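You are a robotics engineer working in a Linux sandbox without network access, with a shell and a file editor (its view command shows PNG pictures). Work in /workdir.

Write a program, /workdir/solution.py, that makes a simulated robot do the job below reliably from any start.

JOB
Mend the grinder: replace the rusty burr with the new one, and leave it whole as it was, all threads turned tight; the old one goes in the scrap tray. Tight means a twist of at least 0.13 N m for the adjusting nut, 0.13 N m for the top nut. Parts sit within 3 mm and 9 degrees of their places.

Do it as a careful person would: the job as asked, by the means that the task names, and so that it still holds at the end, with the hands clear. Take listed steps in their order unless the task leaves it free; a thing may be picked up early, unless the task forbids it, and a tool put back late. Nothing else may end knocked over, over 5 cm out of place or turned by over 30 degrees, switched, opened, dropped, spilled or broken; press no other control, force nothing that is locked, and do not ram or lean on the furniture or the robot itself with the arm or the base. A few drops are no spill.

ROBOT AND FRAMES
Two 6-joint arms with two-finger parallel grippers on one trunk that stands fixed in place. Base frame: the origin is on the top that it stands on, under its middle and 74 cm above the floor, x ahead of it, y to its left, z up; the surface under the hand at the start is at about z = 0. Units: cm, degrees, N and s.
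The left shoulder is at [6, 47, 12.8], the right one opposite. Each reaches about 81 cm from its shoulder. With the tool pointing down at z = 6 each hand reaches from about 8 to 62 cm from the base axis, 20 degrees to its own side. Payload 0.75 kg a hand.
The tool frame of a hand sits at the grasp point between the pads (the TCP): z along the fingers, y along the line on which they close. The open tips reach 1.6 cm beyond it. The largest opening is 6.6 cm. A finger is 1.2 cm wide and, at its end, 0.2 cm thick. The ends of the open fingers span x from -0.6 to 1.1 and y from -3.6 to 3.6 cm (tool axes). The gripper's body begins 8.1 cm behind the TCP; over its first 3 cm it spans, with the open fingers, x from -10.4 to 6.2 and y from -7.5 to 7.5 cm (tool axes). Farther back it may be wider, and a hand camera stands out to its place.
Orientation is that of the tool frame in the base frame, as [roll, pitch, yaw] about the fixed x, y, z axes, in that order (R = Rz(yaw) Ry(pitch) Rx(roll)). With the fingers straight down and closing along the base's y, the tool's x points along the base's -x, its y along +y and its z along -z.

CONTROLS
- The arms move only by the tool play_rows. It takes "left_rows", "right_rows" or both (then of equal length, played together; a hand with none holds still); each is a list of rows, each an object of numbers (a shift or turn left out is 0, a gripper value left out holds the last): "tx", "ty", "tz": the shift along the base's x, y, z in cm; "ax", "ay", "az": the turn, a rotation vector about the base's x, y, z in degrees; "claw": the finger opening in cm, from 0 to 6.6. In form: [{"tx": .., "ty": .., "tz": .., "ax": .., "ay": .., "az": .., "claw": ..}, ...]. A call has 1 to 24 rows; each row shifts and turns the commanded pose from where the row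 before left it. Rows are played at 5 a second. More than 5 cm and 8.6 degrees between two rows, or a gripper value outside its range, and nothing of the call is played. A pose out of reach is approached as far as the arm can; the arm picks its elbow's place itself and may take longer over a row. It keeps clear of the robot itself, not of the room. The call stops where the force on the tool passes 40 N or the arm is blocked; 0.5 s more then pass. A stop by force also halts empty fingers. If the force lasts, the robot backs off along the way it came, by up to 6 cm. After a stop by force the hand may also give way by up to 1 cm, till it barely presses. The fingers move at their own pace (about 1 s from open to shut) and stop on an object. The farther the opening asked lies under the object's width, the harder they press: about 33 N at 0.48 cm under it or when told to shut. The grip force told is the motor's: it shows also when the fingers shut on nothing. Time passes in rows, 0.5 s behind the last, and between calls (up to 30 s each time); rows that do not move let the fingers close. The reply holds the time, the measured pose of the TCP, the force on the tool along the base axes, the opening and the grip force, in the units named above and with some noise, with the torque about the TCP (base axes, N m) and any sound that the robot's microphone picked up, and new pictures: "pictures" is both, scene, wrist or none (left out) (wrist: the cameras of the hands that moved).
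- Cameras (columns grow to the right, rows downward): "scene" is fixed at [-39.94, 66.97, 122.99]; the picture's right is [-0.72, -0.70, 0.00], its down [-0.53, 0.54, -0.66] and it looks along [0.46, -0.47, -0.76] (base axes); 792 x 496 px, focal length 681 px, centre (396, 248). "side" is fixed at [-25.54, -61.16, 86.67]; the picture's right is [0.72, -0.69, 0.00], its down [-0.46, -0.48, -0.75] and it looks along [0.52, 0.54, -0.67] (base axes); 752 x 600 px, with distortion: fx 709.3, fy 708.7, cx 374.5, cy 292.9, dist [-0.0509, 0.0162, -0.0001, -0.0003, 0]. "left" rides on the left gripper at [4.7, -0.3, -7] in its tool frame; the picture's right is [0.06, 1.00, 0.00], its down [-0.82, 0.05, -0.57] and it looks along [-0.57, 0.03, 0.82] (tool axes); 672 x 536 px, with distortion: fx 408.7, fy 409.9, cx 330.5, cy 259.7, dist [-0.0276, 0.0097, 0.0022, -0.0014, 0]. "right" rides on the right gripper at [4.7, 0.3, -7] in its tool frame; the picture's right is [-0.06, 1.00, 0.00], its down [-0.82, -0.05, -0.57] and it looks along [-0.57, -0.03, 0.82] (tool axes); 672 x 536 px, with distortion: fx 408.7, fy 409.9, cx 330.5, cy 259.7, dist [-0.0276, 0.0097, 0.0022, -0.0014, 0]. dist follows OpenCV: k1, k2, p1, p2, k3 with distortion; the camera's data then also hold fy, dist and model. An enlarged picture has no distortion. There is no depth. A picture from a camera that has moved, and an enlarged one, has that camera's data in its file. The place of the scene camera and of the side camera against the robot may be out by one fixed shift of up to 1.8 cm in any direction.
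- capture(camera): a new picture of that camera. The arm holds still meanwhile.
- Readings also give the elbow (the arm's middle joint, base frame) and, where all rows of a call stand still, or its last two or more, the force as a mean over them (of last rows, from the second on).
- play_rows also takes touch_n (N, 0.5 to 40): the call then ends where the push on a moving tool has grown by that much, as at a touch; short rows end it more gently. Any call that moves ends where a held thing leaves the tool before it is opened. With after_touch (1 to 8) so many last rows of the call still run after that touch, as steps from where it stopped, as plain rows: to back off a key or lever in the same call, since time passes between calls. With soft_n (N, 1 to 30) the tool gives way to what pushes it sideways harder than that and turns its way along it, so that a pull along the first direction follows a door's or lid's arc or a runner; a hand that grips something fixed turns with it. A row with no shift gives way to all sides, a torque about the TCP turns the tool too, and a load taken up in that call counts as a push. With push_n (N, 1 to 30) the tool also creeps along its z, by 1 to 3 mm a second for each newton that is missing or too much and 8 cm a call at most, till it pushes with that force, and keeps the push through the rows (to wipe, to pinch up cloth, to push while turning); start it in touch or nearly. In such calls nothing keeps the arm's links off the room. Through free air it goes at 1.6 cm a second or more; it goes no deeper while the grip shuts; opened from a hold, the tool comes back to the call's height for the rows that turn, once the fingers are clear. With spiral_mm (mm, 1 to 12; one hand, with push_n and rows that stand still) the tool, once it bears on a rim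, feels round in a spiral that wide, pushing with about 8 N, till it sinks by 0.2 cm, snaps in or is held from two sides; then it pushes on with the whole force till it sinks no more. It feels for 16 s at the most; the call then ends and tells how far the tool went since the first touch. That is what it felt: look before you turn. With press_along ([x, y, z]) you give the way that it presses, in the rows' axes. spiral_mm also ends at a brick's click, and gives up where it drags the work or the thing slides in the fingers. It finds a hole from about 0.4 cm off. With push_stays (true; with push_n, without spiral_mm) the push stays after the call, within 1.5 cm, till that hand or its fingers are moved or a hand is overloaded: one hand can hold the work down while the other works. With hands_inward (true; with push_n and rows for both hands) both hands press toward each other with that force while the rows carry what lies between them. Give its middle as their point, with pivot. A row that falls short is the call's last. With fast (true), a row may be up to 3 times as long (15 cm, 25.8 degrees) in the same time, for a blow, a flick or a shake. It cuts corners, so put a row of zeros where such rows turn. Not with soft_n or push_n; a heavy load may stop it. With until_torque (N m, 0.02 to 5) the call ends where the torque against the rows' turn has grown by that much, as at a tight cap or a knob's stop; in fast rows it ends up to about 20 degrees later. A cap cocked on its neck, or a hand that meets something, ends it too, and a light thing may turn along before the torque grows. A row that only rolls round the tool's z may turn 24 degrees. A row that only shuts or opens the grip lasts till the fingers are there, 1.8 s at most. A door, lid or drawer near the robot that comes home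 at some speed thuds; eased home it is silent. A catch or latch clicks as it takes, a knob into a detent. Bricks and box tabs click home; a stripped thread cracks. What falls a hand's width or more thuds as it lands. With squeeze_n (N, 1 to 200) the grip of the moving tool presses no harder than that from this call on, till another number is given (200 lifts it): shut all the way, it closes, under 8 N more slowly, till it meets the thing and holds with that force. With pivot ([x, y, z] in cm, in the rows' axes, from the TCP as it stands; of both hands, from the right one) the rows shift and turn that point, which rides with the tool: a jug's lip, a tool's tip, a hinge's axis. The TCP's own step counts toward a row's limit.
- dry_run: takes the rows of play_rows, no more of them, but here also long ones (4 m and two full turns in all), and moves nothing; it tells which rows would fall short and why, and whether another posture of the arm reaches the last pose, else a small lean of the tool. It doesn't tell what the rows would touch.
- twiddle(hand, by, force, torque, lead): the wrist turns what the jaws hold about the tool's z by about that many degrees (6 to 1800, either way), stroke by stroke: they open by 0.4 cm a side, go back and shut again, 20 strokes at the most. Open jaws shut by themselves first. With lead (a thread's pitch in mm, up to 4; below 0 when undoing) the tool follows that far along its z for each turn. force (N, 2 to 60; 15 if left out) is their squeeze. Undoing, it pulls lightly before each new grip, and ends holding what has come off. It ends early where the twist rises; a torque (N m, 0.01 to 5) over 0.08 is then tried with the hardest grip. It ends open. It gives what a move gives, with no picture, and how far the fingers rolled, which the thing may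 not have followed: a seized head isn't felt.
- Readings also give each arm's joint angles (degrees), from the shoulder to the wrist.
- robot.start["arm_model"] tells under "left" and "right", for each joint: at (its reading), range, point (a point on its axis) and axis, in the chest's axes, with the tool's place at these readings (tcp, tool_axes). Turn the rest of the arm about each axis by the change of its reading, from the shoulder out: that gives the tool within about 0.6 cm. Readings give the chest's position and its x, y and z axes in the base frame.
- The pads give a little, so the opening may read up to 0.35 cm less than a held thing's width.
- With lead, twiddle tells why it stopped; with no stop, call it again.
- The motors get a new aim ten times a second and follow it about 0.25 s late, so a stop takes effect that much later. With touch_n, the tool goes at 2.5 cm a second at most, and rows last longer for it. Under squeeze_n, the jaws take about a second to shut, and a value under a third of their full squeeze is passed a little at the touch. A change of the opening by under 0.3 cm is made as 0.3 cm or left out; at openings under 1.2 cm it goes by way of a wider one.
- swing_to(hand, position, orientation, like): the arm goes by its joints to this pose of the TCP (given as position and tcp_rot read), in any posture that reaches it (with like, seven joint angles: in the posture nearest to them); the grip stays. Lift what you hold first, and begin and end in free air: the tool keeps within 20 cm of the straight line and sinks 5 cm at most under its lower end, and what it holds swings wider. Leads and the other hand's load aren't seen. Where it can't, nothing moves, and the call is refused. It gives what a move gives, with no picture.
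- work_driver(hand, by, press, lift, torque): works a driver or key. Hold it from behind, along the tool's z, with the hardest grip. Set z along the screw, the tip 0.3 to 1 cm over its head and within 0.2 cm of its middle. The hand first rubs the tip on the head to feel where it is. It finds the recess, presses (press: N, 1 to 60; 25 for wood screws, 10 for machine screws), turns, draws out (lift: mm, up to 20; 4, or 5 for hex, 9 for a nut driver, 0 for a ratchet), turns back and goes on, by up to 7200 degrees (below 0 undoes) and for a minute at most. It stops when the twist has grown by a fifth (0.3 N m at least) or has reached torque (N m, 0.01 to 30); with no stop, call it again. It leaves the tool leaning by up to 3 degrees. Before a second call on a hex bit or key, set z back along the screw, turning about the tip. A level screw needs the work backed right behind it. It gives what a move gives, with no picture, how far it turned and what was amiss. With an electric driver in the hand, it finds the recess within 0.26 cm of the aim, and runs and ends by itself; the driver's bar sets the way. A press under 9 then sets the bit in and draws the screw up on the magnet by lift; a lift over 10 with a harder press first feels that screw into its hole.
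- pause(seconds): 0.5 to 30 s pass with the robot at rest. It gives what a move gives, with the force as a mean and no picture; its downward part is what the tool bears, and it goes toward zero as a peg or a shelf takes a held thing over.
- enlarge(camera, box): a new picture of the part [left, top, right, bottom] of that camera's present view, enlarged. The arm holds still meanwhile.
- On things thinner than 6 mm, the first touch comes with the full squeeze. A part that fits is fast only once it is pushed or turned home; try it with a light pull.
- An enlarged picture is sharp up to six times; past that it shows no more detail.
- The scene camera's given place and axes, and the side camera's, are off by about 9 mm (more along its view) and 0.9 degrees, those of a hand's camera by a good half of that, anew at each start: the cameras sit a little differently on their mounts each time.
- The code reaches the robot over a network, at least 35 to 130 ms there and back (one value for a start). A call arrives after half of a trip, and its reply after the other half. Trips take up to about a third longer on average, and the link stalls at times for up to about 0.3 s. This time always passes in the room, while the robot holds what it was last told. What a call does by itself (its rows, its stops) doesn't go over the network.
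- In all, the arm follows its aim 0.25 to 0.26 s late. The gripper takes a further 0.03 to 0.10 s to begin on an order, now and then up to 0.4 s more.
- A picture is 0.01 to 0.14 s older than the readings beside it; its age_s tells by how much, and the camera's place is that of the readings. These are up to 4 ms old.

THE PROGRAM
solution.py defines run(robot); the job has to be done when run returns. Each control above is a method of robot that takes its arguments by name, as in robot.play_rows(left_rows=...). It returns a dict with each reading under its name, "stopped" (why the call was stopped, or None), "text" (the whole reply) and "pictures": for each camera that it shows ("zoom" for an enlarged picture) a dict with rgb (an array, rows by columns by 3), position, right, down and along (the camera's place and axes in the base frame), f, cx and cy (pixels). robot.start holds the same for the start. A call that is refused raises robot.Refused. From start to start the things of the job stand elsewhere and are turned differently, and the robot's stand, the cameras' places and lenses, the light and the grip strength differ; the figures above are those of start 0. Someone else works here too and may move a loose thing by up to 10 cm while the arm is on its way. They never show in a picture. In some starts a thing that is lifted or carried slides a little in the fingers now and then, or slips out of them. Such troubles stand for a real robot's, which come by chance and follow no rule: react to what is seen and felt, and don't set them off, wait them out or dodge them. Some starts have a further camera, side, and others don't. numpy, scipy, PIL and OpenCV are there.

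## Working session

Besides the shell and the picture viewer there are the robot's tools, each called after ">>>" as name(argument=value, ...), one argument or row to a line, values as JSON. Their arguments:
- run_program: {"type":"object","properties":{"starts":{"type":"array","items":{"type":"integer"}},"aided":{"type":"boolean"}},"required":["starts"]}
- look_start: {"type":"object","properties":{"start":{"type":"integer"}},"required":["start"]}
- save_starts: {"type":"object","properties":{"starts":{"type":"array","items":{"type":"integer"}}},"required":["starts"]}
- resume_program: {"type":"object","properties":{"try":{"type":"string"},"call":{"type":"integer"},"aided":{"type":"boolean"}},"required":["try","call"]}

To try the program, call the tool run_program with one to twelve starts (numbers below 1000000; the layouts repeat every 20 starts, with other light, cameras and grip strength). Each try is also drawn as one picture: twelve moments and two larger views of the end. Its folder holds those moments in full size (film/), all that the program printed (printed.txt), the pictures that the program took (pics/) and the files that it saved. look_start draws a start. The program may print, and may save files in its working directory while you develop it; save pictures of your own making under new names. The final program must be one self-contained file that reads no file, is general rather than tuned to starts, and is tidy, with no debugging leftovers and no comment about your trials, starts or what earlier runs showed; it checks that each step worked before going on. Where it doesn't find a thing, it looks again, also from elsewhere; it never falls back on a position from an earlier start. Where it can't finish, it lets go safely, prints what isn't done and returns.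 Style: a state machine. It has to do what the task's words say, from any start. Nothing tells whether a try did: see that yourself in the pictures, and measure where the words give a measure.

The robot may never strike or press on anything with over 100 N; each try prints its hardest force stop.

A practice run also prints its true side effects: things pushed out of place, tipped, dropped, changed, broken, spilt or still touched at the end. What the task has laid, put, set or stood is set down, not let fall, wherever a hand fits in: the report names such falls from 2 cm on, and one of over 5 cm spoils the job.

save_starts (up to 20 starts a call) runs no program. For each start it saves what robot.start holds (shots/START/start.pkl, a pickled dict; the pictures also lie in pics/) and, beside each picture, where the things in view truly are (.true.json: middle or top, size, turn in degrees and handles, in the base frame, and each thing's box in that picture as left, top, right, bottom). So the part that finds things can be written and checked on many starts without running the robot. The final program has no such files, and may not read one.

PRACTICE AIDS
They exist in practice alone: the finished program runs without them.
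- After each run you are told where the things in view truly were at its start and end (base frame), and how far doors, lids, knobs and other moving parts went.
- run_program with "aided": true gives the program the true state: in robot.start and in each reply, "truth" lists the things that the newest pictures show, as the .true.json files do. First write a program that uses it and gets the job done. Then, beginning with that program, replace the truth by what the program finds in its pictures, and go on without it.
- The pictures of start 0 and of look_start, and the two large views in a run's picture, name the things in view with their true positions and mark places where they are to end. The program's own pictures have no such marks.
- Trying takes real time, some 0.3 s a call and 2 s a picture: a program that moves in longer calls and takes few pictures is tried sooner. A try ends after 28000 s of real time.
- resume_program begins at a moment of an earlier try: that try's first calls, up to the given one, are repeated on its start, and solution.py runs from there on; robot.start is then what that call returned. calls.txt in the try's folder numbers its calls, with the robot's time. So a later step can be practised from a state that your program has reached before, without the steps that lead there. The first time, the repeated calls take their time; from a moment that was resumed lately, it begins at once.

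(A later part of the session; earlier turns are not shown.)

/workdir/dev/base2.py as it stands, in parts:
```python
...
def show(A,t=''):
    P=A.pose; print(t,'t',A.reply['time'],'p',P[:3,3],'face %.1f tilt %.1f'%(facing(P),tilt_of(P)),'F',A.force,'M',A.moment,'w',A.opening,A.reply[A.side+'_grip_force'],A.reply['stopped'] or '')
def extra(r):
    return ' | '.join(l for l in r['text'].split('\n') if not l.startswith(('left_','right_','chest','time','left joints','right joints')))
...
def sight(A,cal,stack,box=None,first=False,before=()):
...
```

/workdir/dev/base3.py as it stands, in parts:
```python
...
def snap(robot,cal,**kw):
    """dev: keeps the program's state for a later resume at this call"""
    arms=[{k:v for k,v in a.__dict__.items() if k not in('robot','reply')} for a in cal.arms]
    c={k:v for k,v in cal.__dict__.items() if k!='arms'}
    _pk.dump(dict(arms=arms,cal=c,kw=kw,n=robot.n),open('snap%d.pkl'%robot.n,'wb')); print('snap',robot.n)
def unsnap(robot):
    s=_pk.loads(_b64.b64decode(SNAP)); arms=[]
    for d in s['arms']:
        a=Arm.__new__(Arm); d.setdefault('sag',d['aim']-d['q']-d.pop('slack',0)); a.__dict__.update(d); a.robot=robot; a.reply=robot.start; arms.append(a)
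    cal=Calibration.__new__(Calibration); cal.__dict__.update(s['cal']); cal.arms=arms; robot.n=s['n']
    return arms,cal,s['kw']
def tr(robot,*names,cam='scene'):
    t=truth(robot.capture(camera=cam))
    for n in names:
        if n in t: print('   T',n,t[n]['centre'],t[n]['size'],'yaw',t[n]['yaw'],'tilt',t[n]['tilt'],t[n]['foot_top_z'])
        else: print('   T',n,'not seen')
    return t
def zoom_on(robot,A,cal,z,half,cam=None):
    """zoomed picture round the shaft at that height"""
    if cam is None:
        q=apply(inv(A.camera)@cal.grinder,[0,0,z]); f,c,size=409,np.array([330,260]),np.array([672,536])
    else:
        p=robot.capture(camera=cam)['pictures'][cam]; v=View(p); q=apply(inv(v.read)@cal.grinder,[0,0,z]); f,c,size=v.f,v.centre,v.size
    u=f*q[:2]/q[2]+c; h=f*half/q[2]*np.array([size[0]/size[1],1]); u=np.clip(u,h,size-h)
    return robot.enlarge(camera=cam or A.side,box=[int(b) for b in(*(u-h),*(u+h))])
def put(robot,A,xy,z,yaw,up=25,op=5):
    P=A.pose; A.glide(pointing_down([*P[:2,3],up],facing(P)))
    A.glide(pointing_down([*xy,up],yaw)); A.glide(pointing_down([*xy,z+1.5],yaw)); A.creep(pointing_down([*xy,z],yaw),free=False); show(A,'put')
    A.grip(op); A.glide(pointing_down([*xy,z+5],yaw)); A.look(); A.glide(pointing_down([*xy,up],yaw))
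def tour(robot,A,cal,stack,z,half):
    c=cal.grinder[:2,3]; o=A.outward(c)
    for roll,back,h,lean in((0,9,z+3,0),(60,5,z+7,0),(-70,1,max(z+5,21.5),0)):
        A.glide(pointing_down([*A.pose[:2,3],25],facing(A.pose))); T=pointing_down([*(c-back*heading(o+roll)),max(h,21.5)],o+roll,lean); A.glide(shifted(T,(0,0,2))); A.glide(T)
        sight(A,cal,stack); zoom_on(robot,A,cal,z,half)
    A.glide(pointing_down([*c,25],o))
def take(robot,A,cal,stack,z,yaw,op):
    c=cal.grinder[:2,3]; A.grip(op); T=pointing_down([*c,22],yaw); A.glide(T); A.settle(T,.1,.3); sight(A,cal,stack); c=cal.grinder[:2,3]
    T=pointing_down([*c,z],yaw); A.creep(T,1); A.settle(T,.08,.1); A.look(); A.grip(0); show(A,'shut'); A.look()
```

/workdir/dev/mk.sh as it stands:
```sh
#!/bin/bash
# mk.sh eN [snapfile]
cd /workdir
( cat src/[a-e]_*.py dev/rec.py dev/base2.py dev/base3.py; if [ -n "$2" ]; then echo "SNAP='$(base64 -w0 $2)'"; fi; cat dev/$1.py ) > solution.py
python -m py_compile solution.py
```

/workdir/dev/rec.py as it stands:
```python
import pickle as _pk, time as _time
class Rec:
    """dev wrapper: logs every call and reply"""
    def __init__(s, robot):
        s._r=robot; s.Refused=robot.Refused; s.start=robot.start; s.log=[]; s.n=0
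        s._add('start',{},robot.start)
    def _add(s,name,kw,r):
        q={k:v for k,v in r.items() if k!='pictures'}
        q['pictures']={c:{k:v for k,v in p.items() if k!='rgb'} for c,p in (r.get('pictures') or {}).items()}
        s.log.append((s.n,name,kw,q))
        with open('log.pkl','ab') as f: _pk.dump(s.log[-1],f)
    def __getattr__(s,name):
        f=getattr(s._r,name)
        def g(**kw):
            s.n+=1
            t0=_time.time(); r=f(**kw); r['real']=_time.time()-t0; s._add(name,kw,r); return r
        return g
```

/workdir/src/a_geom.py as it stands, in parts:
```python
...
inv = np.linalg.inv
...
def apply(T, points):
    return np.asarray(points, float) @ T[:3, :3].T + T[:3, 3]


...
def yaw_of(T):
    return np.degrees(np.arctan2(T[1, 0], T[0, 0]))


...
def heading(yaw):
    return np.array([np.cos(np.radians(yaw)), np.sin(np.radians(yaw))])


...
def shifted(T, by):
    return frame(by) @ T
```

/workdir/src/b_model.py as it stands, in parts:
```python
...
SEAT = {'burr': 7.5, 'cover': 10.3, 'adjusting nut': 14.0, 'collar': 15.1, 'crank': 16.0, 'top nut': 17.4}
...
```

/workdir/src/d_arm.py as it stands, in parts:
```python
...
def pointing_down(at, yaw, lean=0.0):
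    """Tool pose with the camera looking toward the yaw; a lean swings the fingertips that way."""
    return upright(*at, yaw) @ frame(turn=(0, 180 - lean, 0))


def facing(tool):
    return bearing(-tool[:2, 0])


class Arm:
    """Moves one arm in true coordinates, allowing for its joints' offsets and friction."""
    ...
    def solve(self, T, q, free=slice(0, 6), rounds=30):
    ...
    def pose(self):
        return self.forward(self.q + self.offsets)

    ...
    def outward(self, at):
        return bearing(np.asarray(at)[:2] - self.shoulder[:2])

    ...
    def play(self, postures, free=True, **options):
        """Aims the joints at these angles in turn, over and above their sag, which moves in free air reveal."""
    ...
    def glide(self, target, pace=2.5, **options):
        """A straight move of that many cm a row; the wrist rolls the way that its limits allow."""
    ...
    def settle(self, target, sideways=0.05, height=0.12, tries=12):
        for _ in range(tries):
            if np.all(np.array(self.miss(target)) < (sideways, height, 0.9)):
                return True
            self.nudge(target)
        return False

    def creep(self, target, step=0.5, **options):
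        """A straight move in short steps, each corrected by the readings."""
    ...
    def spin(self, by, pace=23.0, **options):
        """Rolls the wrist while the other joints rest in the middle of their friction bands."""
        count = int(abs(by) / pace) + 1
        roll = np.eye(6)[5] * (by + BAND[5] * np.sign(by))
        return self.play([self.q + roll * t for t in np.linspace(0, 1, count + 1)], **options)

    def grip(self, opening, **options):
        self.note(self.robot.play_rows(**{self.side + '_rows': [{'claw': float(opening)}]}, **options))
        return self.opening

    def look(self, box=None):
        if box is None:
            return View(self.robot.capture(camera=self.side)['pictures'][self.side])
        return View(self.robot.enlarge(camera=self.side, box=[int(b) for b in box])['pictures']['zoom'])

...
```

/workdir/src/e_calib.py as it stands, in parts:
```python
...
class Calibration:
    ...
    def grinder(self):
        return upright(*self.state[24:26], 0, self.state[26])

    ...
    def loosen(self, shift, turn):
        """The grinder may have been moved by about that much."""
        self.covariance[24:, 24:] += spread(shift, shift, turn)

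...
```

View /workdir/v/a.jpg

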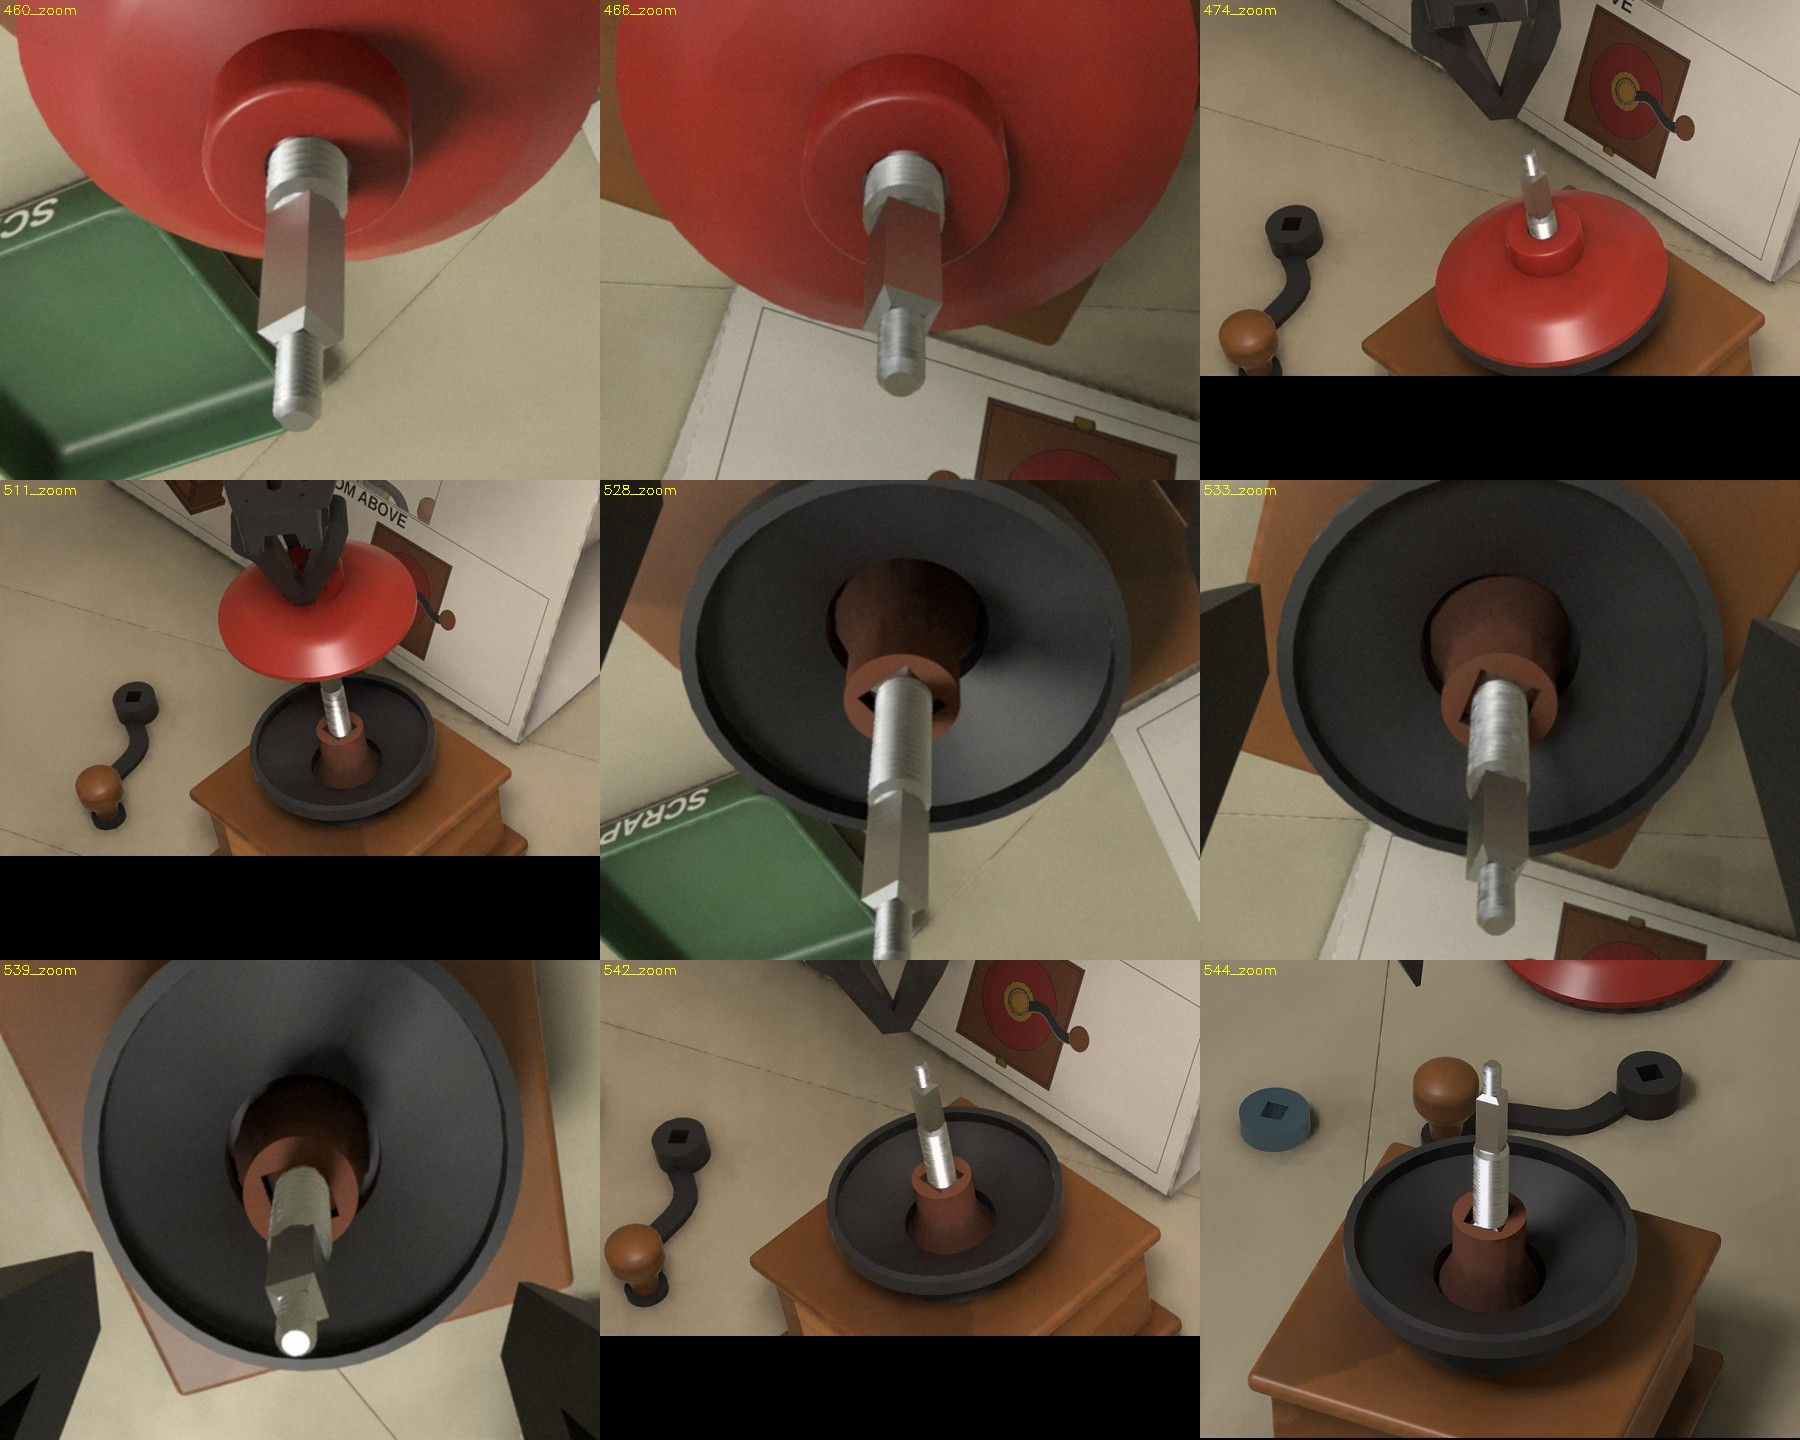

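```bash
cd /workdir
cat > dev/e11.py <<'EOF'
def views(robot,A,xy,z,half):
    xy=np.array(xy); o=A.outward(xy)
    for roll,back,h in((0,5,z+4),(70,2,z+5),(-70,0,z+7)):
        A.glide(pointing_down([*(xy-back*heading(o+roll)),h],o+roll)); A.look()
        q=apply(inv(A.camera),[*xy,z/2]); u=409*q[:2]/q[2]+[330,260]; k=409*half/q[2]*np.array([1.25,1]); u=np.clip(u,k,[672,536]-k); A.look((*(u-k),*(u+k)))
    A.glide(pointing_down([*xy,16],o))
def run(robot):
    robot=Rec(robot); arms,cal,kw=unsnap(robot); A=arms[0]; stack=[]
    c=cal.grinder[:2,3]; o=A.outward(c); g=yaw_of(cal.grinder)
    take(robot,A,cal,stack,12.3,g+90,4); z=A.pose[2,3]-8.2; c=cal.grinder[:2,3]; snap(robot,cal)
    for h in (15,18,21,24):
        A.creep(pointing_down([*c,h],g+90),.7); show(A,'lift'); tr(robot,'rusty burr','grinder',cam='left')
    A.look((200,100,460,310)); snap(robot,cal)
    put(robot,A,(20,38),z,-10,up=26); tr(robot,'rusty burr',cam='left')
    tour(robot,A,cal,stack,12.5,5); zoom_on(robot,A,cal,12,8,'scene');  zoom_on(robot,A,cal,12,8,'side'); snap(robot,cal)
    for xy,z,half in(((20.3,38),3.6,3),((30.5,39.8),3.7,6),((30,29),4,6),((17.4,27.3),.9,2.2),((10.3,20.5),2,2.2),((2.5,22.5),1.1,3)):
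        views(robot,A,xy,z,half)
    snap(robot,cal)
EOF
dev/mk.sh e11 runs/016_start3/snap494.pkl
```

```text
(no output)
```

>>> resume_program(
  try="runs/016_start3",
  call=494,
  aided=true,
)

```text
start 3: the program ran to its end; ended at 704 s after 136 calls; force stops 16, the hardest at 63 N; side effects: none; picture: runs/017_start3/film.png
truly, at the start (base frame, cm): grinder middle [27.2, 11.2, 9.3], turned -105.0 degrees; burr middle [12.9, -10.0, 1.8], turned -121.0 degrees; hopper cover middle [27.5, 11.1, 12.2], turned -105.0 degrees; locking collar middle [27.5, 11.1, 15.5], turned -105.0 degrees; grinder crank middle [26.4, 7.0, 17.9], turned -105.0 degrees; adjusting nut middle [27.5, 11.1, 14.6], turned -105.0 degrees; top nut middle [27.5, 11.1, 18.4], turned -105.0 degrees; boxmill scrap top [30.6, -9.0, 0.4], turned -120.0 degrees; leaflet middle [53.7, 23.5, 13.3], turned -108.0 degrees; scrap tray middle [30.6, -9.0, 1.1], turned -120.0 degrees
truly, at the end (base frame, cm): grinder middle [26.6, 10.8, 9.3], turned -72.0 degrees; burr middle [12.9, -10.0, 1.8], turned -121.0 degrees; hopper cover middle [26.8, 10.9, 12.2], turned -72.0 degrees; locking collar middle [17.7, 27.4, 0.5], turned -105.0 degrees; grinder crank middle [28.4, 28.2, 2.0], turned -156.0 degrees; adjusting nut middle [26.8, 10.9, 15.6], turned 141.0 degrees; top nut middle [10.3, 20.5, 1.0], turned 27.0 degrees; boxmill scrap top [30.6, -9.0, 0.4], turned -120.0 degrees; scrap tray middle [30.6, -9.0, 1.1], turned -120.0 degrees
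sight 0.26 2 187 [-0.35 -0.02 -0.01  0.01 -0.05 -2.07] [  26.7    11.08 -107.97] [-1.57  0.29 -0.23  1.83  2.14  4.24]
shut t 579.9 p [27.63 11.45 17.75] face -17.0 tilt 7.6 F [0.3 2.3 2.3] M [ 0.42 -0.16  0.  ] w 2.58 29.7 
snap 521
lift t 582.2 p [27.69 11.37 17.83] face -16.7 tilt 2.4 F [ 0.4 -0.2  0.9] M [0.14 0.03 0.  ] w 3.47 0.1 stopped in row 2 (left hand): the force on the tool passed its limit at 45 N (the readings are from after the stop); the commanded pose is now the measured one
   T rusty burr not seen
   T grinder [26.6, 10.8, 9.3] [13.6, 14.2, 18.6] yaw -72.0 tilt 0 [0.0, 18.6]
lift t 583.3 p [27.78 11.25 17.81] face -16.6 tilt 0.7 F [ 5.4  1.6 20.1] M [-0.38  0.06  0.07] w 2.52 0.8 
   T rusty burr not seen
   T grinder [26.6, 10.8, 9.3] [13.6, 14.2, 18.6] yaw -72.0 tilt 0 [0.0, 18.6]
lift t 588.5 p [26.63 10.97 21.21] face -18.5 tilt 0.5 F [ 0.4 -0.3 -2.5] M [-0.15 -0.02 -0.03] w 2.48 0.0 
   T rusty burr not seen
   T grinder [26.6, 10.8, 9.3] [13.6, 14.2, 18.6] yaw -72.0 tilt 0 [0.0, 18.6]
lift t 592.5 p [26.66 11.14 24.  ] face -18.2 tilt 0.3 F [-1.5  3.8 -2.6] M [-0.11 -0.11  0.  ] w 2.48 0.0 
   T rusty burr not seen
   T grinder [26.6, 10.8, 9.3] [13.6, 14.2, 18.6] yaw -72.0 tilt 0 [0.0, 18.6]
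snap 538
put t 602.8 p [19.88 38.04  9.38] face -8.7 tilt 0.3 F [ 0.8 -1.7  1.1] M [0.04 0.03 0.02] w 2.48 0.0 
   T rusty burr not seen
sight 0.43 2 190 [ 0.07  0.01  0.41  0.48 -0.3  -0.18] [  26.7    11.08 -107.97] [-1.57  0.29 -0.23  1.83  2.14  4.24]
sight 0.28 2 214 [ 0.18  0.03  0.28  0.11 -0.27 -5.69] [  26.7    11.08 -107.97] [-1.57  0.29 -0.23  1.83  2.14  4.24]
sight 0.19 2 198 [ -0.5   -0.13  -0.15  -0.22   0.14 -11.15] [  26.7    11.08 -107.97] [-1.57  0.29 -0.23  1.83  2.14  4.24]
snap 570
snap 630
```

```bash
cd /workdir && ls runs/017_start3/pics/*.png | head -8; head -5 runs/017_start3/calls.txt; sed -n '380,392p;492,498p' runs/017_start3/calls.txt; echo; sed -n '380,392p;492,498p' runs/016_start3/calls.txt
```

```text
runs/017_start3/pics/541_zoom.png
runs/017_start3/pics/546_left.png
runs/017_start3/pics/566_left.png
runs/017_start3/pics/569_left.png
runs/017_start3/pics/572_left.png
runs/017_start3/pics/574_left.png
runs/017_start3/pics/580_left.png
runs/017_start3/pics/585_left.png
1 2.2 s play_rows
2 2.3 s capture
3 2.4 s capture
4 5.6 s play_rows
5 5.7 s capture
380 432.9 s play_rows
381 433.6 s play_rows
382 434.4 s play_rows
383 435.2 s play_rows
384 436.6 s play_rows
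385 439.2 s play_rows
386 440.2 s play_rows
387 441.2 s play_rows
388 442.2 s play_rows
389 443.2 s play_rows
390 444.1 s play_rows
391 445.1 s play_rows
392 446.1 s play_rows
492 549.7 s enlarge
493 549.8 s capture
494 549.9 s enlarge
495 550.9 s play_rows
496 552.7 s play_rows
497 553.5 s play_rows
498 554.3 s play_rows

380 432.4 s play_rows
381 433.2 s play_rows
382 434.0 s play_rows
383 434.8 s play_rows
384 436.3 s play_rows
385 439.9 s play_rows
386 440.9 s play_rows
387 441.9 s play_rows
388 442.9 s play_rows
389 443.9 s play_rows
390 444.8 s play_rows
391 445.8 s play_rows
392 446.8 s play_rows
492 547.0 s enlarge
493 547.1 s capture
494 547.2 s enlarge
495 547.3 s capture
```

View /workdir/runs/017_start3/film.png

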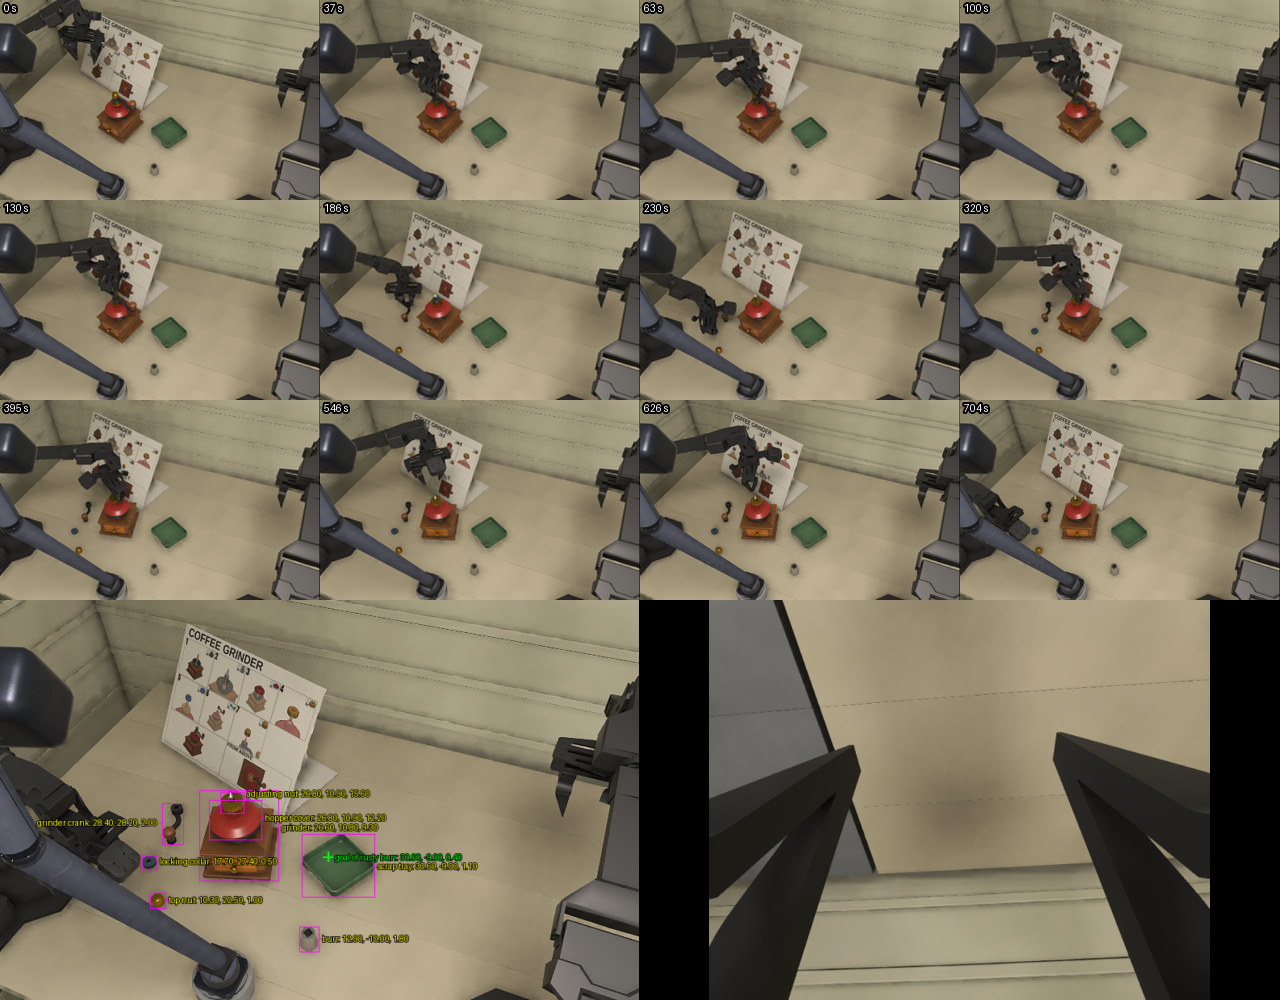

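```bash
cd /workdir
cat > dev/e12.py <<'EOF'
def run(robot):
    robot=Rec(robot); arms,cal,kw=unsnap(robot); A=arms[0]; stack=list(SEAT)[1:]
    t=tr(robot,'top nut','grinder',cam='left'); z=t['top nut']['foot_top_z'][0]
    def stroke(by,dz,pace=23,**o):
        T=shifted(A.pose,(0,0,-dz)); q=A.solve(T,A.q+A.offsets)-A.offsets; n=int(abs(by)/pace)+1
        return A.play([q+np.eye(6)[5]*by*k/n for k in range(n+1)],free=False,**o)
    for s in range(9):
        A.grip(3.8); A.spin(160-A.q[5]); SEAT['top nut']=z
        sight(A,cal,stack); c=cal.grinder[:2,3]
        T=pointing_down([*c,z+1.75],facing(A.pose)); A.settle(T,.06,.15)
        A.grip(0,squeeze_n=8); show(A,'shut')
        stroke(-320,.2); show(A,'  spun'); print('  e',A.aim-A.q,extra(A.reply))
        t=tr(robot,'top nut','grinder',cam='left'); z=t['top nut']['foot_top_z'][0]; cal.loosen(.05,.5)
        if abs(A.moment[2])>.1: break
    A.grip(3.8); A.spin(60-A.q[5]); sight(A,cal,stack); c=cal.grinder[:2,3]; A.settle(pointing_down([*c,z+1.75],facing(A.pose)),.06,.15)
    A.grip(0,squeeze_n=200); show(A,'shut'); snap(robot,cal)
    for k in range(14):
        A.play([A.aim-A.sag+np.eye(6)[5]*-2],free=False); show(A,'  step'); print('  e',A.aim-A.q,extra(A.reply)); tr(robot,'top nut','grinder',cam='left')
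    for k in range(10):
        A.play([A.aim-A.sag+np.eye(6)[5]*2],free=False); show(A,'  undo'); print('  e',A.aim-A.q,extra(A.reply)); tr(robot,'top nut','grinder',cam='left')
EOF
dev/mk.sh e12 runs/011_start3/snap99.pkl
```

```text
(no output)
```

>>> resume_program(
  try="runs/011_start3",
  call=99,
  aided=true,
)

```text
start 3: the program ran to its end; ended at 279 s after 142 calls; force stops 0; side effects: boxmill nut is still touched; picture: runs/018_start3/film.png
truly, at the start (base frame, cm): grinder middle [27.2, 11.2, 9.3], turned -105.0 degrees; burr middle [12.9, -10.0, 1.8], turned -121.0 degrees; hopper cover middle [27.5, 11.1, 12.2], turned -105.0 degrees; locking collar middle [27.5, 11.1, 15.5], turned -105.0 degrees; grinder crank middle [26.4, 7.0, 17.9], turned -105.0 degrees; adjusting nut middle [27.5, 11.1, 14.6], turned -105.0 degrees; top nut middle [27.5, 11.1, 18.4], turned -105.0 degrees; boxmill scrap top [30.6, -9.0, 0.4], turned -120.0 degrees; leaflet middle [53.7, 23.5, 13.3], turned -108.0 degrees; scrap tray middle [30.6, -9.0, 1.1], turned -120.0 degrees
truly, at the end (base frame, cm): grinder middle [28.3, 10.9, 9.3], turned -125.0 degrees; burr middle [12.9, -10.0, 1.8], turned -121.0 degrees; hopper cover middle [28.5, 10.8, 12.2], turned -125.0 degrees; locking collar middle [28.5, 10.8, 15.5], turned -124.0 degrees; grinder crank middle [26.0, 7.4, 17.9], turned -126.0 degrees; adjusting nut middle [28.5, 10.8, 14.6], turned -125.0 degrees; top nut middle [28.5, 10.8, 18.4], turned 165.0 degrees; boxmill scrap top [30.6, -9.0, 0.4], turned -120.0 degrees; scrap tray middle [30.6, -9.0, 1.1], turned -120.0 degrees; leaflet middle [53.7, 23.5, 13.3], turned -108.0 degrees
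25.0 tilt 0 [0.0, 18.7]
  undo t 272.9 p [26.54 10.67 19.27] face -24.1 tilt 0.8 F [-4.3  0.1  2.9] M [0.13 0.04 0.01] w 0.0 23.1 
  e [-3.12 -0.84  0.08  0.92 -0.83 -1.08] 
   T top nut [28.5, 10.8, 18.4] [2.5, 2.5, 2.0] yaw 165.0 tilt 0 [17.4, 19.4]
   T grinder [28.3, 10.9, 9.3] [13.6, 14.2, 18.6] yaw -125.0 tilt 0 [0.0, 18.7]
  undo t 273.7 p [26.52 10.65 19.23] face -22.4 tilt 1.0 F [-4.5  0.1  1.4] M [ 0.12 -0.01  0.02] w 0.0 23.5 
  e [-3.08 -0.87  0.04  0.76 -0.76 -0.73] 
   T top nut [28.5, 10.8, 18.4] [2.5, 2.5, 2.0] yaw 165.0 tilt 0 [17.4, 19.4]
   T grinder [28.3, 10.9, 9.3] [13.6, 14.2, 18.6] yaw -125.0 tilt 0 [0.0, 18.6]
  undo t 274.6 p [26.51 10.64 19.23] face -20.5 tilt 0.9 F [-3.6 -1.6  3.1] M [0.21 0.03 0.01] w 0.0 23.4 
  e [-3.13 -0.89  0.08  0.84 -0.8  -0.69] 
   T top nut [28.5, 10.8, 18.4] [2.5, 2.5, 2.0] yaw 165.0 tilt 0 [17.4, 19.4]
   T grinder [28.3, 10.9, 9.3] [13.6, 14.2, 18.6] yaw -125.0 tilt 0 [0.0, 18.6]
  undo t 275.4 p [26.52 10.62 19.23] face -18.6 tilt 0.9 F [-3.8 -1.2  2.8] M [0.19 0.05 0.  ] w 0.0 23.3 
  e [-3.12 -0.82 -0.03  0.82 -0.6  -0.57] 
   T top nut [28.5, 10.8, 18.4] [2.5, 2.5, 2.0] yaw 165.0 tilt 0 [17.4, 19.4]
   T grinder [28.3, 10.9, 9.3] [13.6, 14.2, 18.6] yaw -125.0 tilt 0 [0.0, 18.6]
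  undo t 276.3 p [26.52 10.6  19.23] face -16.5 tilt 0.9 F [-3.6 -2.3  3. ] M [0.21 0.04 0.  ] w 0.0 23.0 
  e [-3.14 -0.84 -0.01  0.83 -0.57 -0.69] 
   T top nut [28.5, 10.8, 18.4] [2.5, 2.5, 2.0] yaw 165.0 tilt 0 [17.4, 19.4]
   T grinder [28.3, 10.9, 9.3] [13.6, 14.2, 18.6] yaw -125.0 tilt 0 [0.0, 18.6]
  undo t 277.2 p [26.53 10.61 19.23] face -14.6 tilt 0.9 F [-2.8  1.3 -0.6] M [-0.06  0.01  0.  ] w 0.0 23.4 
  e [-3.13 -0.8  -0.05  0.84 -0.52 -0.57] 
   T top nut [28.5, 10.8, 18.4] [2.5, 2.5, 2.0] yaw 165.0 tilt 0 [17.4, 19.4]
   T grinder [28.3, 10.9, 9.3] [13.6, 14.2, 18.6] yaw -125.0 tilt 0 [0.0, 18.6]
  undo t 278.0 p [26.56 10.64 19.25] face -12.7 tilt 0.9 F [-4.   2.5 -2. ] M [-0.09  0.   -0.01] w 0.0 23.6 
  e [-3.08 -0.85  0.05  0.85 -0.68 -0.53] 
   T top nut [28.5, 10.8, 18.4] [2.5, 2.5, 2.0] yaw 165.0 tilt 0 [17.4, 19.4]
   T grinder [28.3, 10.9, 9.3] [13.6, 14.2, 18.6] yaw -125.0 tilt 0 [0.0, 18.6]
  undo t 278.9 p [26.57 10.65 19.25] face -10.7 tilt 0.9 F [-4.6  1.7 -1.2] M [-0.14 -0.02 -0.03] w 0.0 23.8 
  e [-3.07 -0.82  0.    0.86 -0.63 -0.52] 
   T top nut [28.5, 10.8, 18.4] [2.5, 2.5, 2.0] yaw 165.0 tilt 0 [17.4, 19.4]
   T grinder [28.3, 10.9, 9.3] [13.6, 14.2, 18.6] yaw -125.0 tilt 0 [0.0, 18.6]
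```

```bash
cd /workdir && head -90 runs/018_start3/printed.txt | sed -e 's/\[2.5, 2.5, 2.0\]//; s/\[13.6, 14.2, 18.6\]//' | cut -c1-150
```

```text
   T top nut [27.5, 11.1, 19.0]  yaw -149.0 tilt 0 [18.0, 20.0]
   T grinder [27.2, 11.2, 9.3]  yaw -105.0 tilt 0 [0.0, 18.6]
sight 0.84 0 288 [ 0.02 -0.03  0.01 -0.04  0.16  0.16] [  27.4    11.15 -104.48] [-1.57  0.55 -0.55  1.83  2.41  3.69]
shut t 135.6 p [27.38 11.2  19.76] face 104.8 tilt 0.4 F [ 0.3 -1.2  2.3] M [0.15 0.03 0.  ] w 2.38 8.1 
  spun t 139.2 p [27.4  11.17 19.68] face 145.2 tilt 0.6 F [ 0.3 -0.9  0.5] M [ 0.08 -0.05  0.  ] w 2.38 8.5 
  e [ 0.01 -0.55  0.15  0.06 -0.71 -0.34] 
   T top nut [27.5, 11.1, 18.9]  yaw -110.0 tilt 0 [17.9, 19.9]
   T grinder [27.2, 11.2, 9.3]  yaw -105.0 tilt 0 [0.0, 18.6]
sight 0.84 0 286 [-0.01  0.02  0.01 -0.04  0.04  0.47] [  27.41   11.15 -104.06] [-1.56  0.55 -0.55  1.84  2.39  3.68]
shut t 145.7 p [27.45 11.16 19.7 ] face 105.1 tilt 0.8 F [0.1 0.5 0.2] M [-0.09 -0.09  0.04] w 2.48 5.3 
  spun t 149.3 p [27.46 11.14 19.63] face 145.7 tilt 1.1 F [-0.4  1.2  0.5] M [0.11 0.   0.  ] w 2.48 5.4 
  e [-0.01 -0.63  0.29  0.09 -0.93 -0.62] 
   T top nut [27.5, 11.1, 18.8]  yaw -67.0 tilt 0 [17.8, 19.8]
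   T grinder [27.2, 11.2, 9.3]  yaw -105.0 tilt 0 [0.0, 18.6]
sight 0.85 0 282 [-0.   -0.02  0.02  0.02 -0.07 -0.06] [  27.39   11.16 -104.1 ] [-1.56  0.57 -0.54  1.82  2.39  3.69]
shut t 157.7 p [27.44 11.17 19.47] face 105.3 tilt 0.2 F [ 1.2 -1.9  3.1] M [ 0.11  0.03 -0.05] w 2.45 8.6 
  spun t 161.4 p [27.42 11.16 19.34] face 145.9 tilt 0.2 F [ 1.  -1.1  0.1] M [-0.16  0.02  0.03] w 2.41 7.5 
  e [ 0.01 -0.39  0.03 -0.01 -0.45 -0.37] 
   T top nut [27.5, 11.1, 18.7]  yaw -19.0 tilt 0 [17.7, 19.7]
   T grinder [27.2, 11.2, 9.3]  yaw -105.0 tilt 0 [0.0, 18.6]
sight 0.82 0 295 [ 0.    0.02 -0.01 -0.01 -0.02  0.1 ] [  27.41   11.15 -104.01] [-1.56  0.56 -0.54  1.82  2.39  3.68]
shut t 167.9 p [27.44 11.17 19.33] face 104.8 tilt 0.1 F [ 1.8 -2.4  1. ] M [ 0.05  0.   -0.01] w 2.48 5.7 
  spun t 171.5 p [27.44 11.15 19.17] face 145.6 tilt 0.3 F [ 1.6 -3.2  0.3] M [0.12 0.06 0.04] w 2.41 7.6 
  e [ 0.01 -0.53  0.17  0.07 -0.57 -0.57] 
   T top nut [27.5, 11.1, 18.7]  yaw 40.0 tilt 0 [17.7, 19.7]
   T grinder [27.2, 11.2, 9.3]  yaw -105.0 tilt 0 [0.0, 18.6]
sight 0.86 0 297 [ 0.03 -0.01 -0.03 -0.13  0.09 -0.18] [  27.4    11.12 -104.19] [-1.57  0.54 -0.55  1.8   2.37  3.68]
shut t 182.5 p [27.44 11.22 19.36] face 104.6 tilt 0.3 F [ 1.9 -3.1 -0.1] M [-0.09 -0.08  0.01] w 2.48 5.3 
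  spun t 186.6 p [27.43 10.76 19.23] face 145.2 tilt 0.8 F [ 3.3 -7.   0. ] M [-0.17 -0.15  0.08] w 2.01 5.6 
  e [-0.24 -0.66  0.34 -0.14  0.22 -0.6 ] 
   T top nut [26.6, 11.4, 18.8]  yaw 132.0 tilt 2 [17.8, 19.9]
   T grinder [26.4, 11.2, 9.6]  yaw -110.0 tilt 2 [0.0, 19.2]
sight 0.23 2 298 [ 0.13 -0.08 -0.16 -0.24  0.09 -0.22] [  27.4    11.12 -104.19] [-1.57  0.54 -0.55  1.8   2.37  3.68]
shut t 199.8 p [26.78 10.84 19.41] face 104.5 tilt 1.1 F [-2.8 -4.   0.1] M [-0.1   0.02 -0.05] w 2.48 6.1 
  spun t 203.4 p [26.83 10.77 19.3 ] face 145.5 tilt 1.3 F [ 1.  -4.2  0. ] M [0.16 0.08 0.01] w 2.41 8.1 
  e [-0.22 -0.6   0.35 -0.18 -0.68 -0.59] 
   T top nut [26.8, 10.8, 18.5]  yaw -169.0 tilt 0 [17.5, 19.5]
   T grinder [26.5, 10.9, 9.3]  yaw -110.0 tilt 0 [0.0, 18.6]
sight 0.26 2 284 [-0.03 -0.11 -0.04 -0.12  0.03  0.94] [  27.4    11.12 -104.19] [-1.57  0.54 -0.55  1.8   2.37  3.68]
shut t 213.4 p [26.81 10.67 19.27] face 104.3 tilt 0.4 F [-3.2  2.5  1. ] M [-0.09 -0.02  0.02] w 2.45 8.3 
  spun t 217.0 p [27.04 10.59 19.4 ] face 145.4 tilt 1.5 F [ 2.2 -4.4  0. ] M [0.1  0.04 0.06] w 2.24 6.8 
  e [ 0.1  -0.27 -0.1   0.07  0.01 -0.68] 
   T top nut [26.5, 11.0, 18.5]  yaw -95.0 tilt 1 [17.5, 19.6]
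   T grinder [26.4, 11.0, 9.4]  yaw -110.0 tilt 1 [0.0, 18.9]
sight 0.31 2 279 [ 0.18 -0.54 -0.09  0.06 -0.5  -3.33] [  27.4    11.12 -104.19] [-1.57  0.54 -0.55  1.8   2.37  3.68]
shut t 224.6 p [26.78 10.77 19.3 ] face 103.2 tilt 0.6 F [-2.3  0.7  0.1] M [ 0.07  0.03 -0.03] w 2.41 8.1 
  spun t 228.1 p [29.61 12.51 19.42] face -133.4 tilt 1.1 F [ 1.1  2.7 -0.2] M [-0.01 -0.04  0.  ] w 0.1 0.4 stopped in row 12 (left hand): the held t
  e [0. 0. 0. 0. 0. 0.] stopped in row 12 (left hand): the held thing left the tool; the commanded pose is now the measured one
   T top nut [28.5, 11.2, 18.4]  yaw 169.0 tilt 0 [17.4, 19.4]
   T grinder [28.2, 11.3, 9.3]  yaw -122.0 tilt 0 [0.0, 18.6]
sight 0.24 2 276 [-0.22  0.07 -0.14 -0.16  0.13 -5.85] [  27.4    11.12 -104.19] [-1.57  0.54 -0.55  1.8   2.37  3.68]
shut t 246.0 p [27.65 11.08 19.31] face 104.8 tilt 0.9 F [8.7 3.5 2.7] M [ 0.11 -0.17  0.05] w 2.86 5.2 
  spun t 249.6 p [25.43  9.92 19.24] face 142.2 tilt 1.5 F [-0.9  2.4 -0.9] M [-0.01  0.01  0.02] w 0.0 0.0 
  e [-1.14 -0.94  0.1  -1.23 -0.46  0.21] 
   T top nut [28.5, 10.8, 18.4]  yaw 165.0 tilt 0 [17.4, 19.4]
   T grinder [28.2, 11.0, 9.3]  yaw -125.0 tilt 0 [0.0, 18.6]
sight 0.18 2 288 [-0.08  0.15 -0.09  0.06  0.09 -5.93] [  27.4    11.12 -104.19] [-1.57  0.54 -0.55  1.8   2.37  3.68]
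shut t 258.0 p [26.59 10.78 19.25] face -2.4 tilt 1.0 F [-3.3  2.5 -1.6] M [0.02 0.09 0.01] w 0.0 23.7 
snap 193
  step t 258.8 p [26.59 10.77 19.25] face -3.6 tilt 0.9 F [-4.3  1.6  0.8] M [0.15 0.12 0.04] w 0.0 23.4 
  e [-2.94 -0.9   0.1   0.83 -1.03 -1.49] 
   T top nut [28.5, 10.8, 18.4]  yaw 165.0 tilt 0 [17.4, 19.4]
   T grinder [28.2, 11.0, 9.3]  yaw -125.0 tilt 0 [0.0, 18.6]
  step t 259.7 p [26.6  10.76 19.25] face -5.7 tilt 0.9 F [-4.9  1.7  0.8] M [0.1  0.1  0.04] w 0.0 23.3 
  e [-2.93 -0.95  0.19  0.82 -1.09 -1.38] 
   T top nut [28.5, 10.8, 18.4]  yaw 165.0 tilt 0 [17.4, 19.4]
   T grinder [28.2, 11.0, 9.3]  yaw -125.0 tilt 0 [0.0, 18.6]
  step t 260.6 p [26.6  10.68 19.24] face -7.8 tilt 0.8 F [-2.8  0.8  1.1] M [0.14 0.17 0.06] w 0.0 23.4 
  e [-3.03 -0.97  0.2   0.9  -0.93 -1.38] 
   T top nut [28.5, 10.8, 18.4]  yaw 165.0 tilt 0 [17.4, 19.4]
   T grinder [28.2, 11.0, 9.3]  yaw -125.0 tilt 0 [0.0, 18.6]
  step t 261.4 p [26.6  10.68 19.23] face -9.4 tilt 0.8 F [-4.8  2.2  0.2] M [-0.06  0.01  0.04] w 0.0 23.4 
  e [-3.03 -1.    0.23  0.91 -0.98 -1.79] 
   T top nut [28.5, 10.8, 18.4]  yaw 165.0 tilt 0 [17.4, 19.4]
   T grinder [28.2, 11.0, 9.3]  yaw -125.0 tilt 0 [0.0, 18.6]
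  step t 262.3 p [26.57 10.67 19.22] face -11.5 tilt 0.8 F [-3.4 -0.9  4.4] M [0.13 0.12 0.1 ] w 0.0 23.7 
  e [-3.11 -0.97  0.16  0.97 -0.91 -1.67] 
   T top nut [28.5, 10.8, 18.4]  yaw 165.0 tilt 0 [17.4, 19.4]
   T grinder [28.2, 11.0, 9.3]  yaw -125.0 tilt 0 [0.0, 18.6]
  step t 263.1 p [26.55 10.64 19.2 ] face -13.6 tilt 0.8 F [-2.9 -0.6  5.1] M [0.13 0.12 0.07] w 0.0 23.4 
  e [-3.14 -0.93  0.07  0.96 -0.74 -1.6 ] 
   T top nut [28.5, 10.8, 18.4]  yaw 165.0 tilt 0 [17.4, 19.4]
   T grinder [28.2, 11.0, 9.3]  yaw -125.0 tilt 0 [0.0, 18.6]
  step t 264.0 p [26.54 10.64 19.2 ] face -15.6 tilt 0.8 F [-4.   0.9  6.4] M [0.07 0.12 0.08] w 0.0 23.7 
  e [-3.15 -0.94  0.08  0.96 -0.78 -1.62] 
   T top nut [28.5, 10.8, 18.4]  yaw 165.0 tilt 0 [17.4, 19.4]
   T grinder [28.2, 11.0, 9.3]  yaw -125.0 tilt 0 [0.0, 18.6]
  step t 264.9 p [26.55 10.65 19.21] face -17.5 tilt 0.8 F [-3.7  0.1  6. ] M [0.08 0.09 0.08] w 0.0 23.5 
  e [-3.14 -0.95  0.12  0.96 -0.83 -1.7 ] 
   T top nut [28.5, 10.8, 18.4]  yaw 165.0 tilt 0 [17.4, 19.4]
```

```bash
cd /workdir
cat > dev/e12.py <<'EOF'
def run(robot):
    robot=Rec(robot); arms,cal,kw=unsnap(robot); A=arms[0]; stack=list(SEAT)[1:]
    t=tr(robot,'top nut','grinder',cam='left'); z=t['top nut']['foot_top_z'][0]
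    def stroke(by,dz,pace=23,**o):
        T=shifted(A.pose,(0,0,-dz)); q=A.solve(T,A.q+A.offsets)-A.offsets; n=int(abs(by)/pace)+1
        return A.play([q+np.eye(6)[5]*by*k/n for k in range(n+1)],free=False,**o)
    for s in range(8):
        A.grip(3.8); A.spin(160-A.q[5]); SEAT['top nut']=z
        sight(A,cal,stack); c=cal.grinder[:2,3]
        T=pointing_down([*c,z+1.75],facing(A.pose)); A.settle(T,.06,.15)
        A.grip(0); show(A,'shut')
        if s==6: snap(robot,cal)
        st=stroke(-320,.2,23 if s<6 else 6,until_torque=.1); show(A,'  spun'); print('  e',A.aim-A.q,extra(A.reply))
        t=tr(robot,'top nut','grinder',cam='left'); z=t['top nut']['foot_top_z'][0]; cal.loosen(.05,.5)
        if st: break
    snap(robot,cal)
    for k in range(14):
        A.play([A.aim-A.sag+np.eye(6)[5]*-1.5],free=False); show(A,'  step'); print('  e',A.aim-A.q,extra(A.reply)); tr(robot,'top nut','grinder',cam='left')
    for k in range(12):
        A.play([A.aim-A.sag+np.eye(6)[5]*1.5],free=False); show(A,'  undo'); print('  e',A.aim-A.q,extra(A.reply)); tr(robot,'top nut','grinder',cam='left')
EOF
dev/mk.sh e12 runs/011_start3/snap99.pkl
```

```text
(no output)
```

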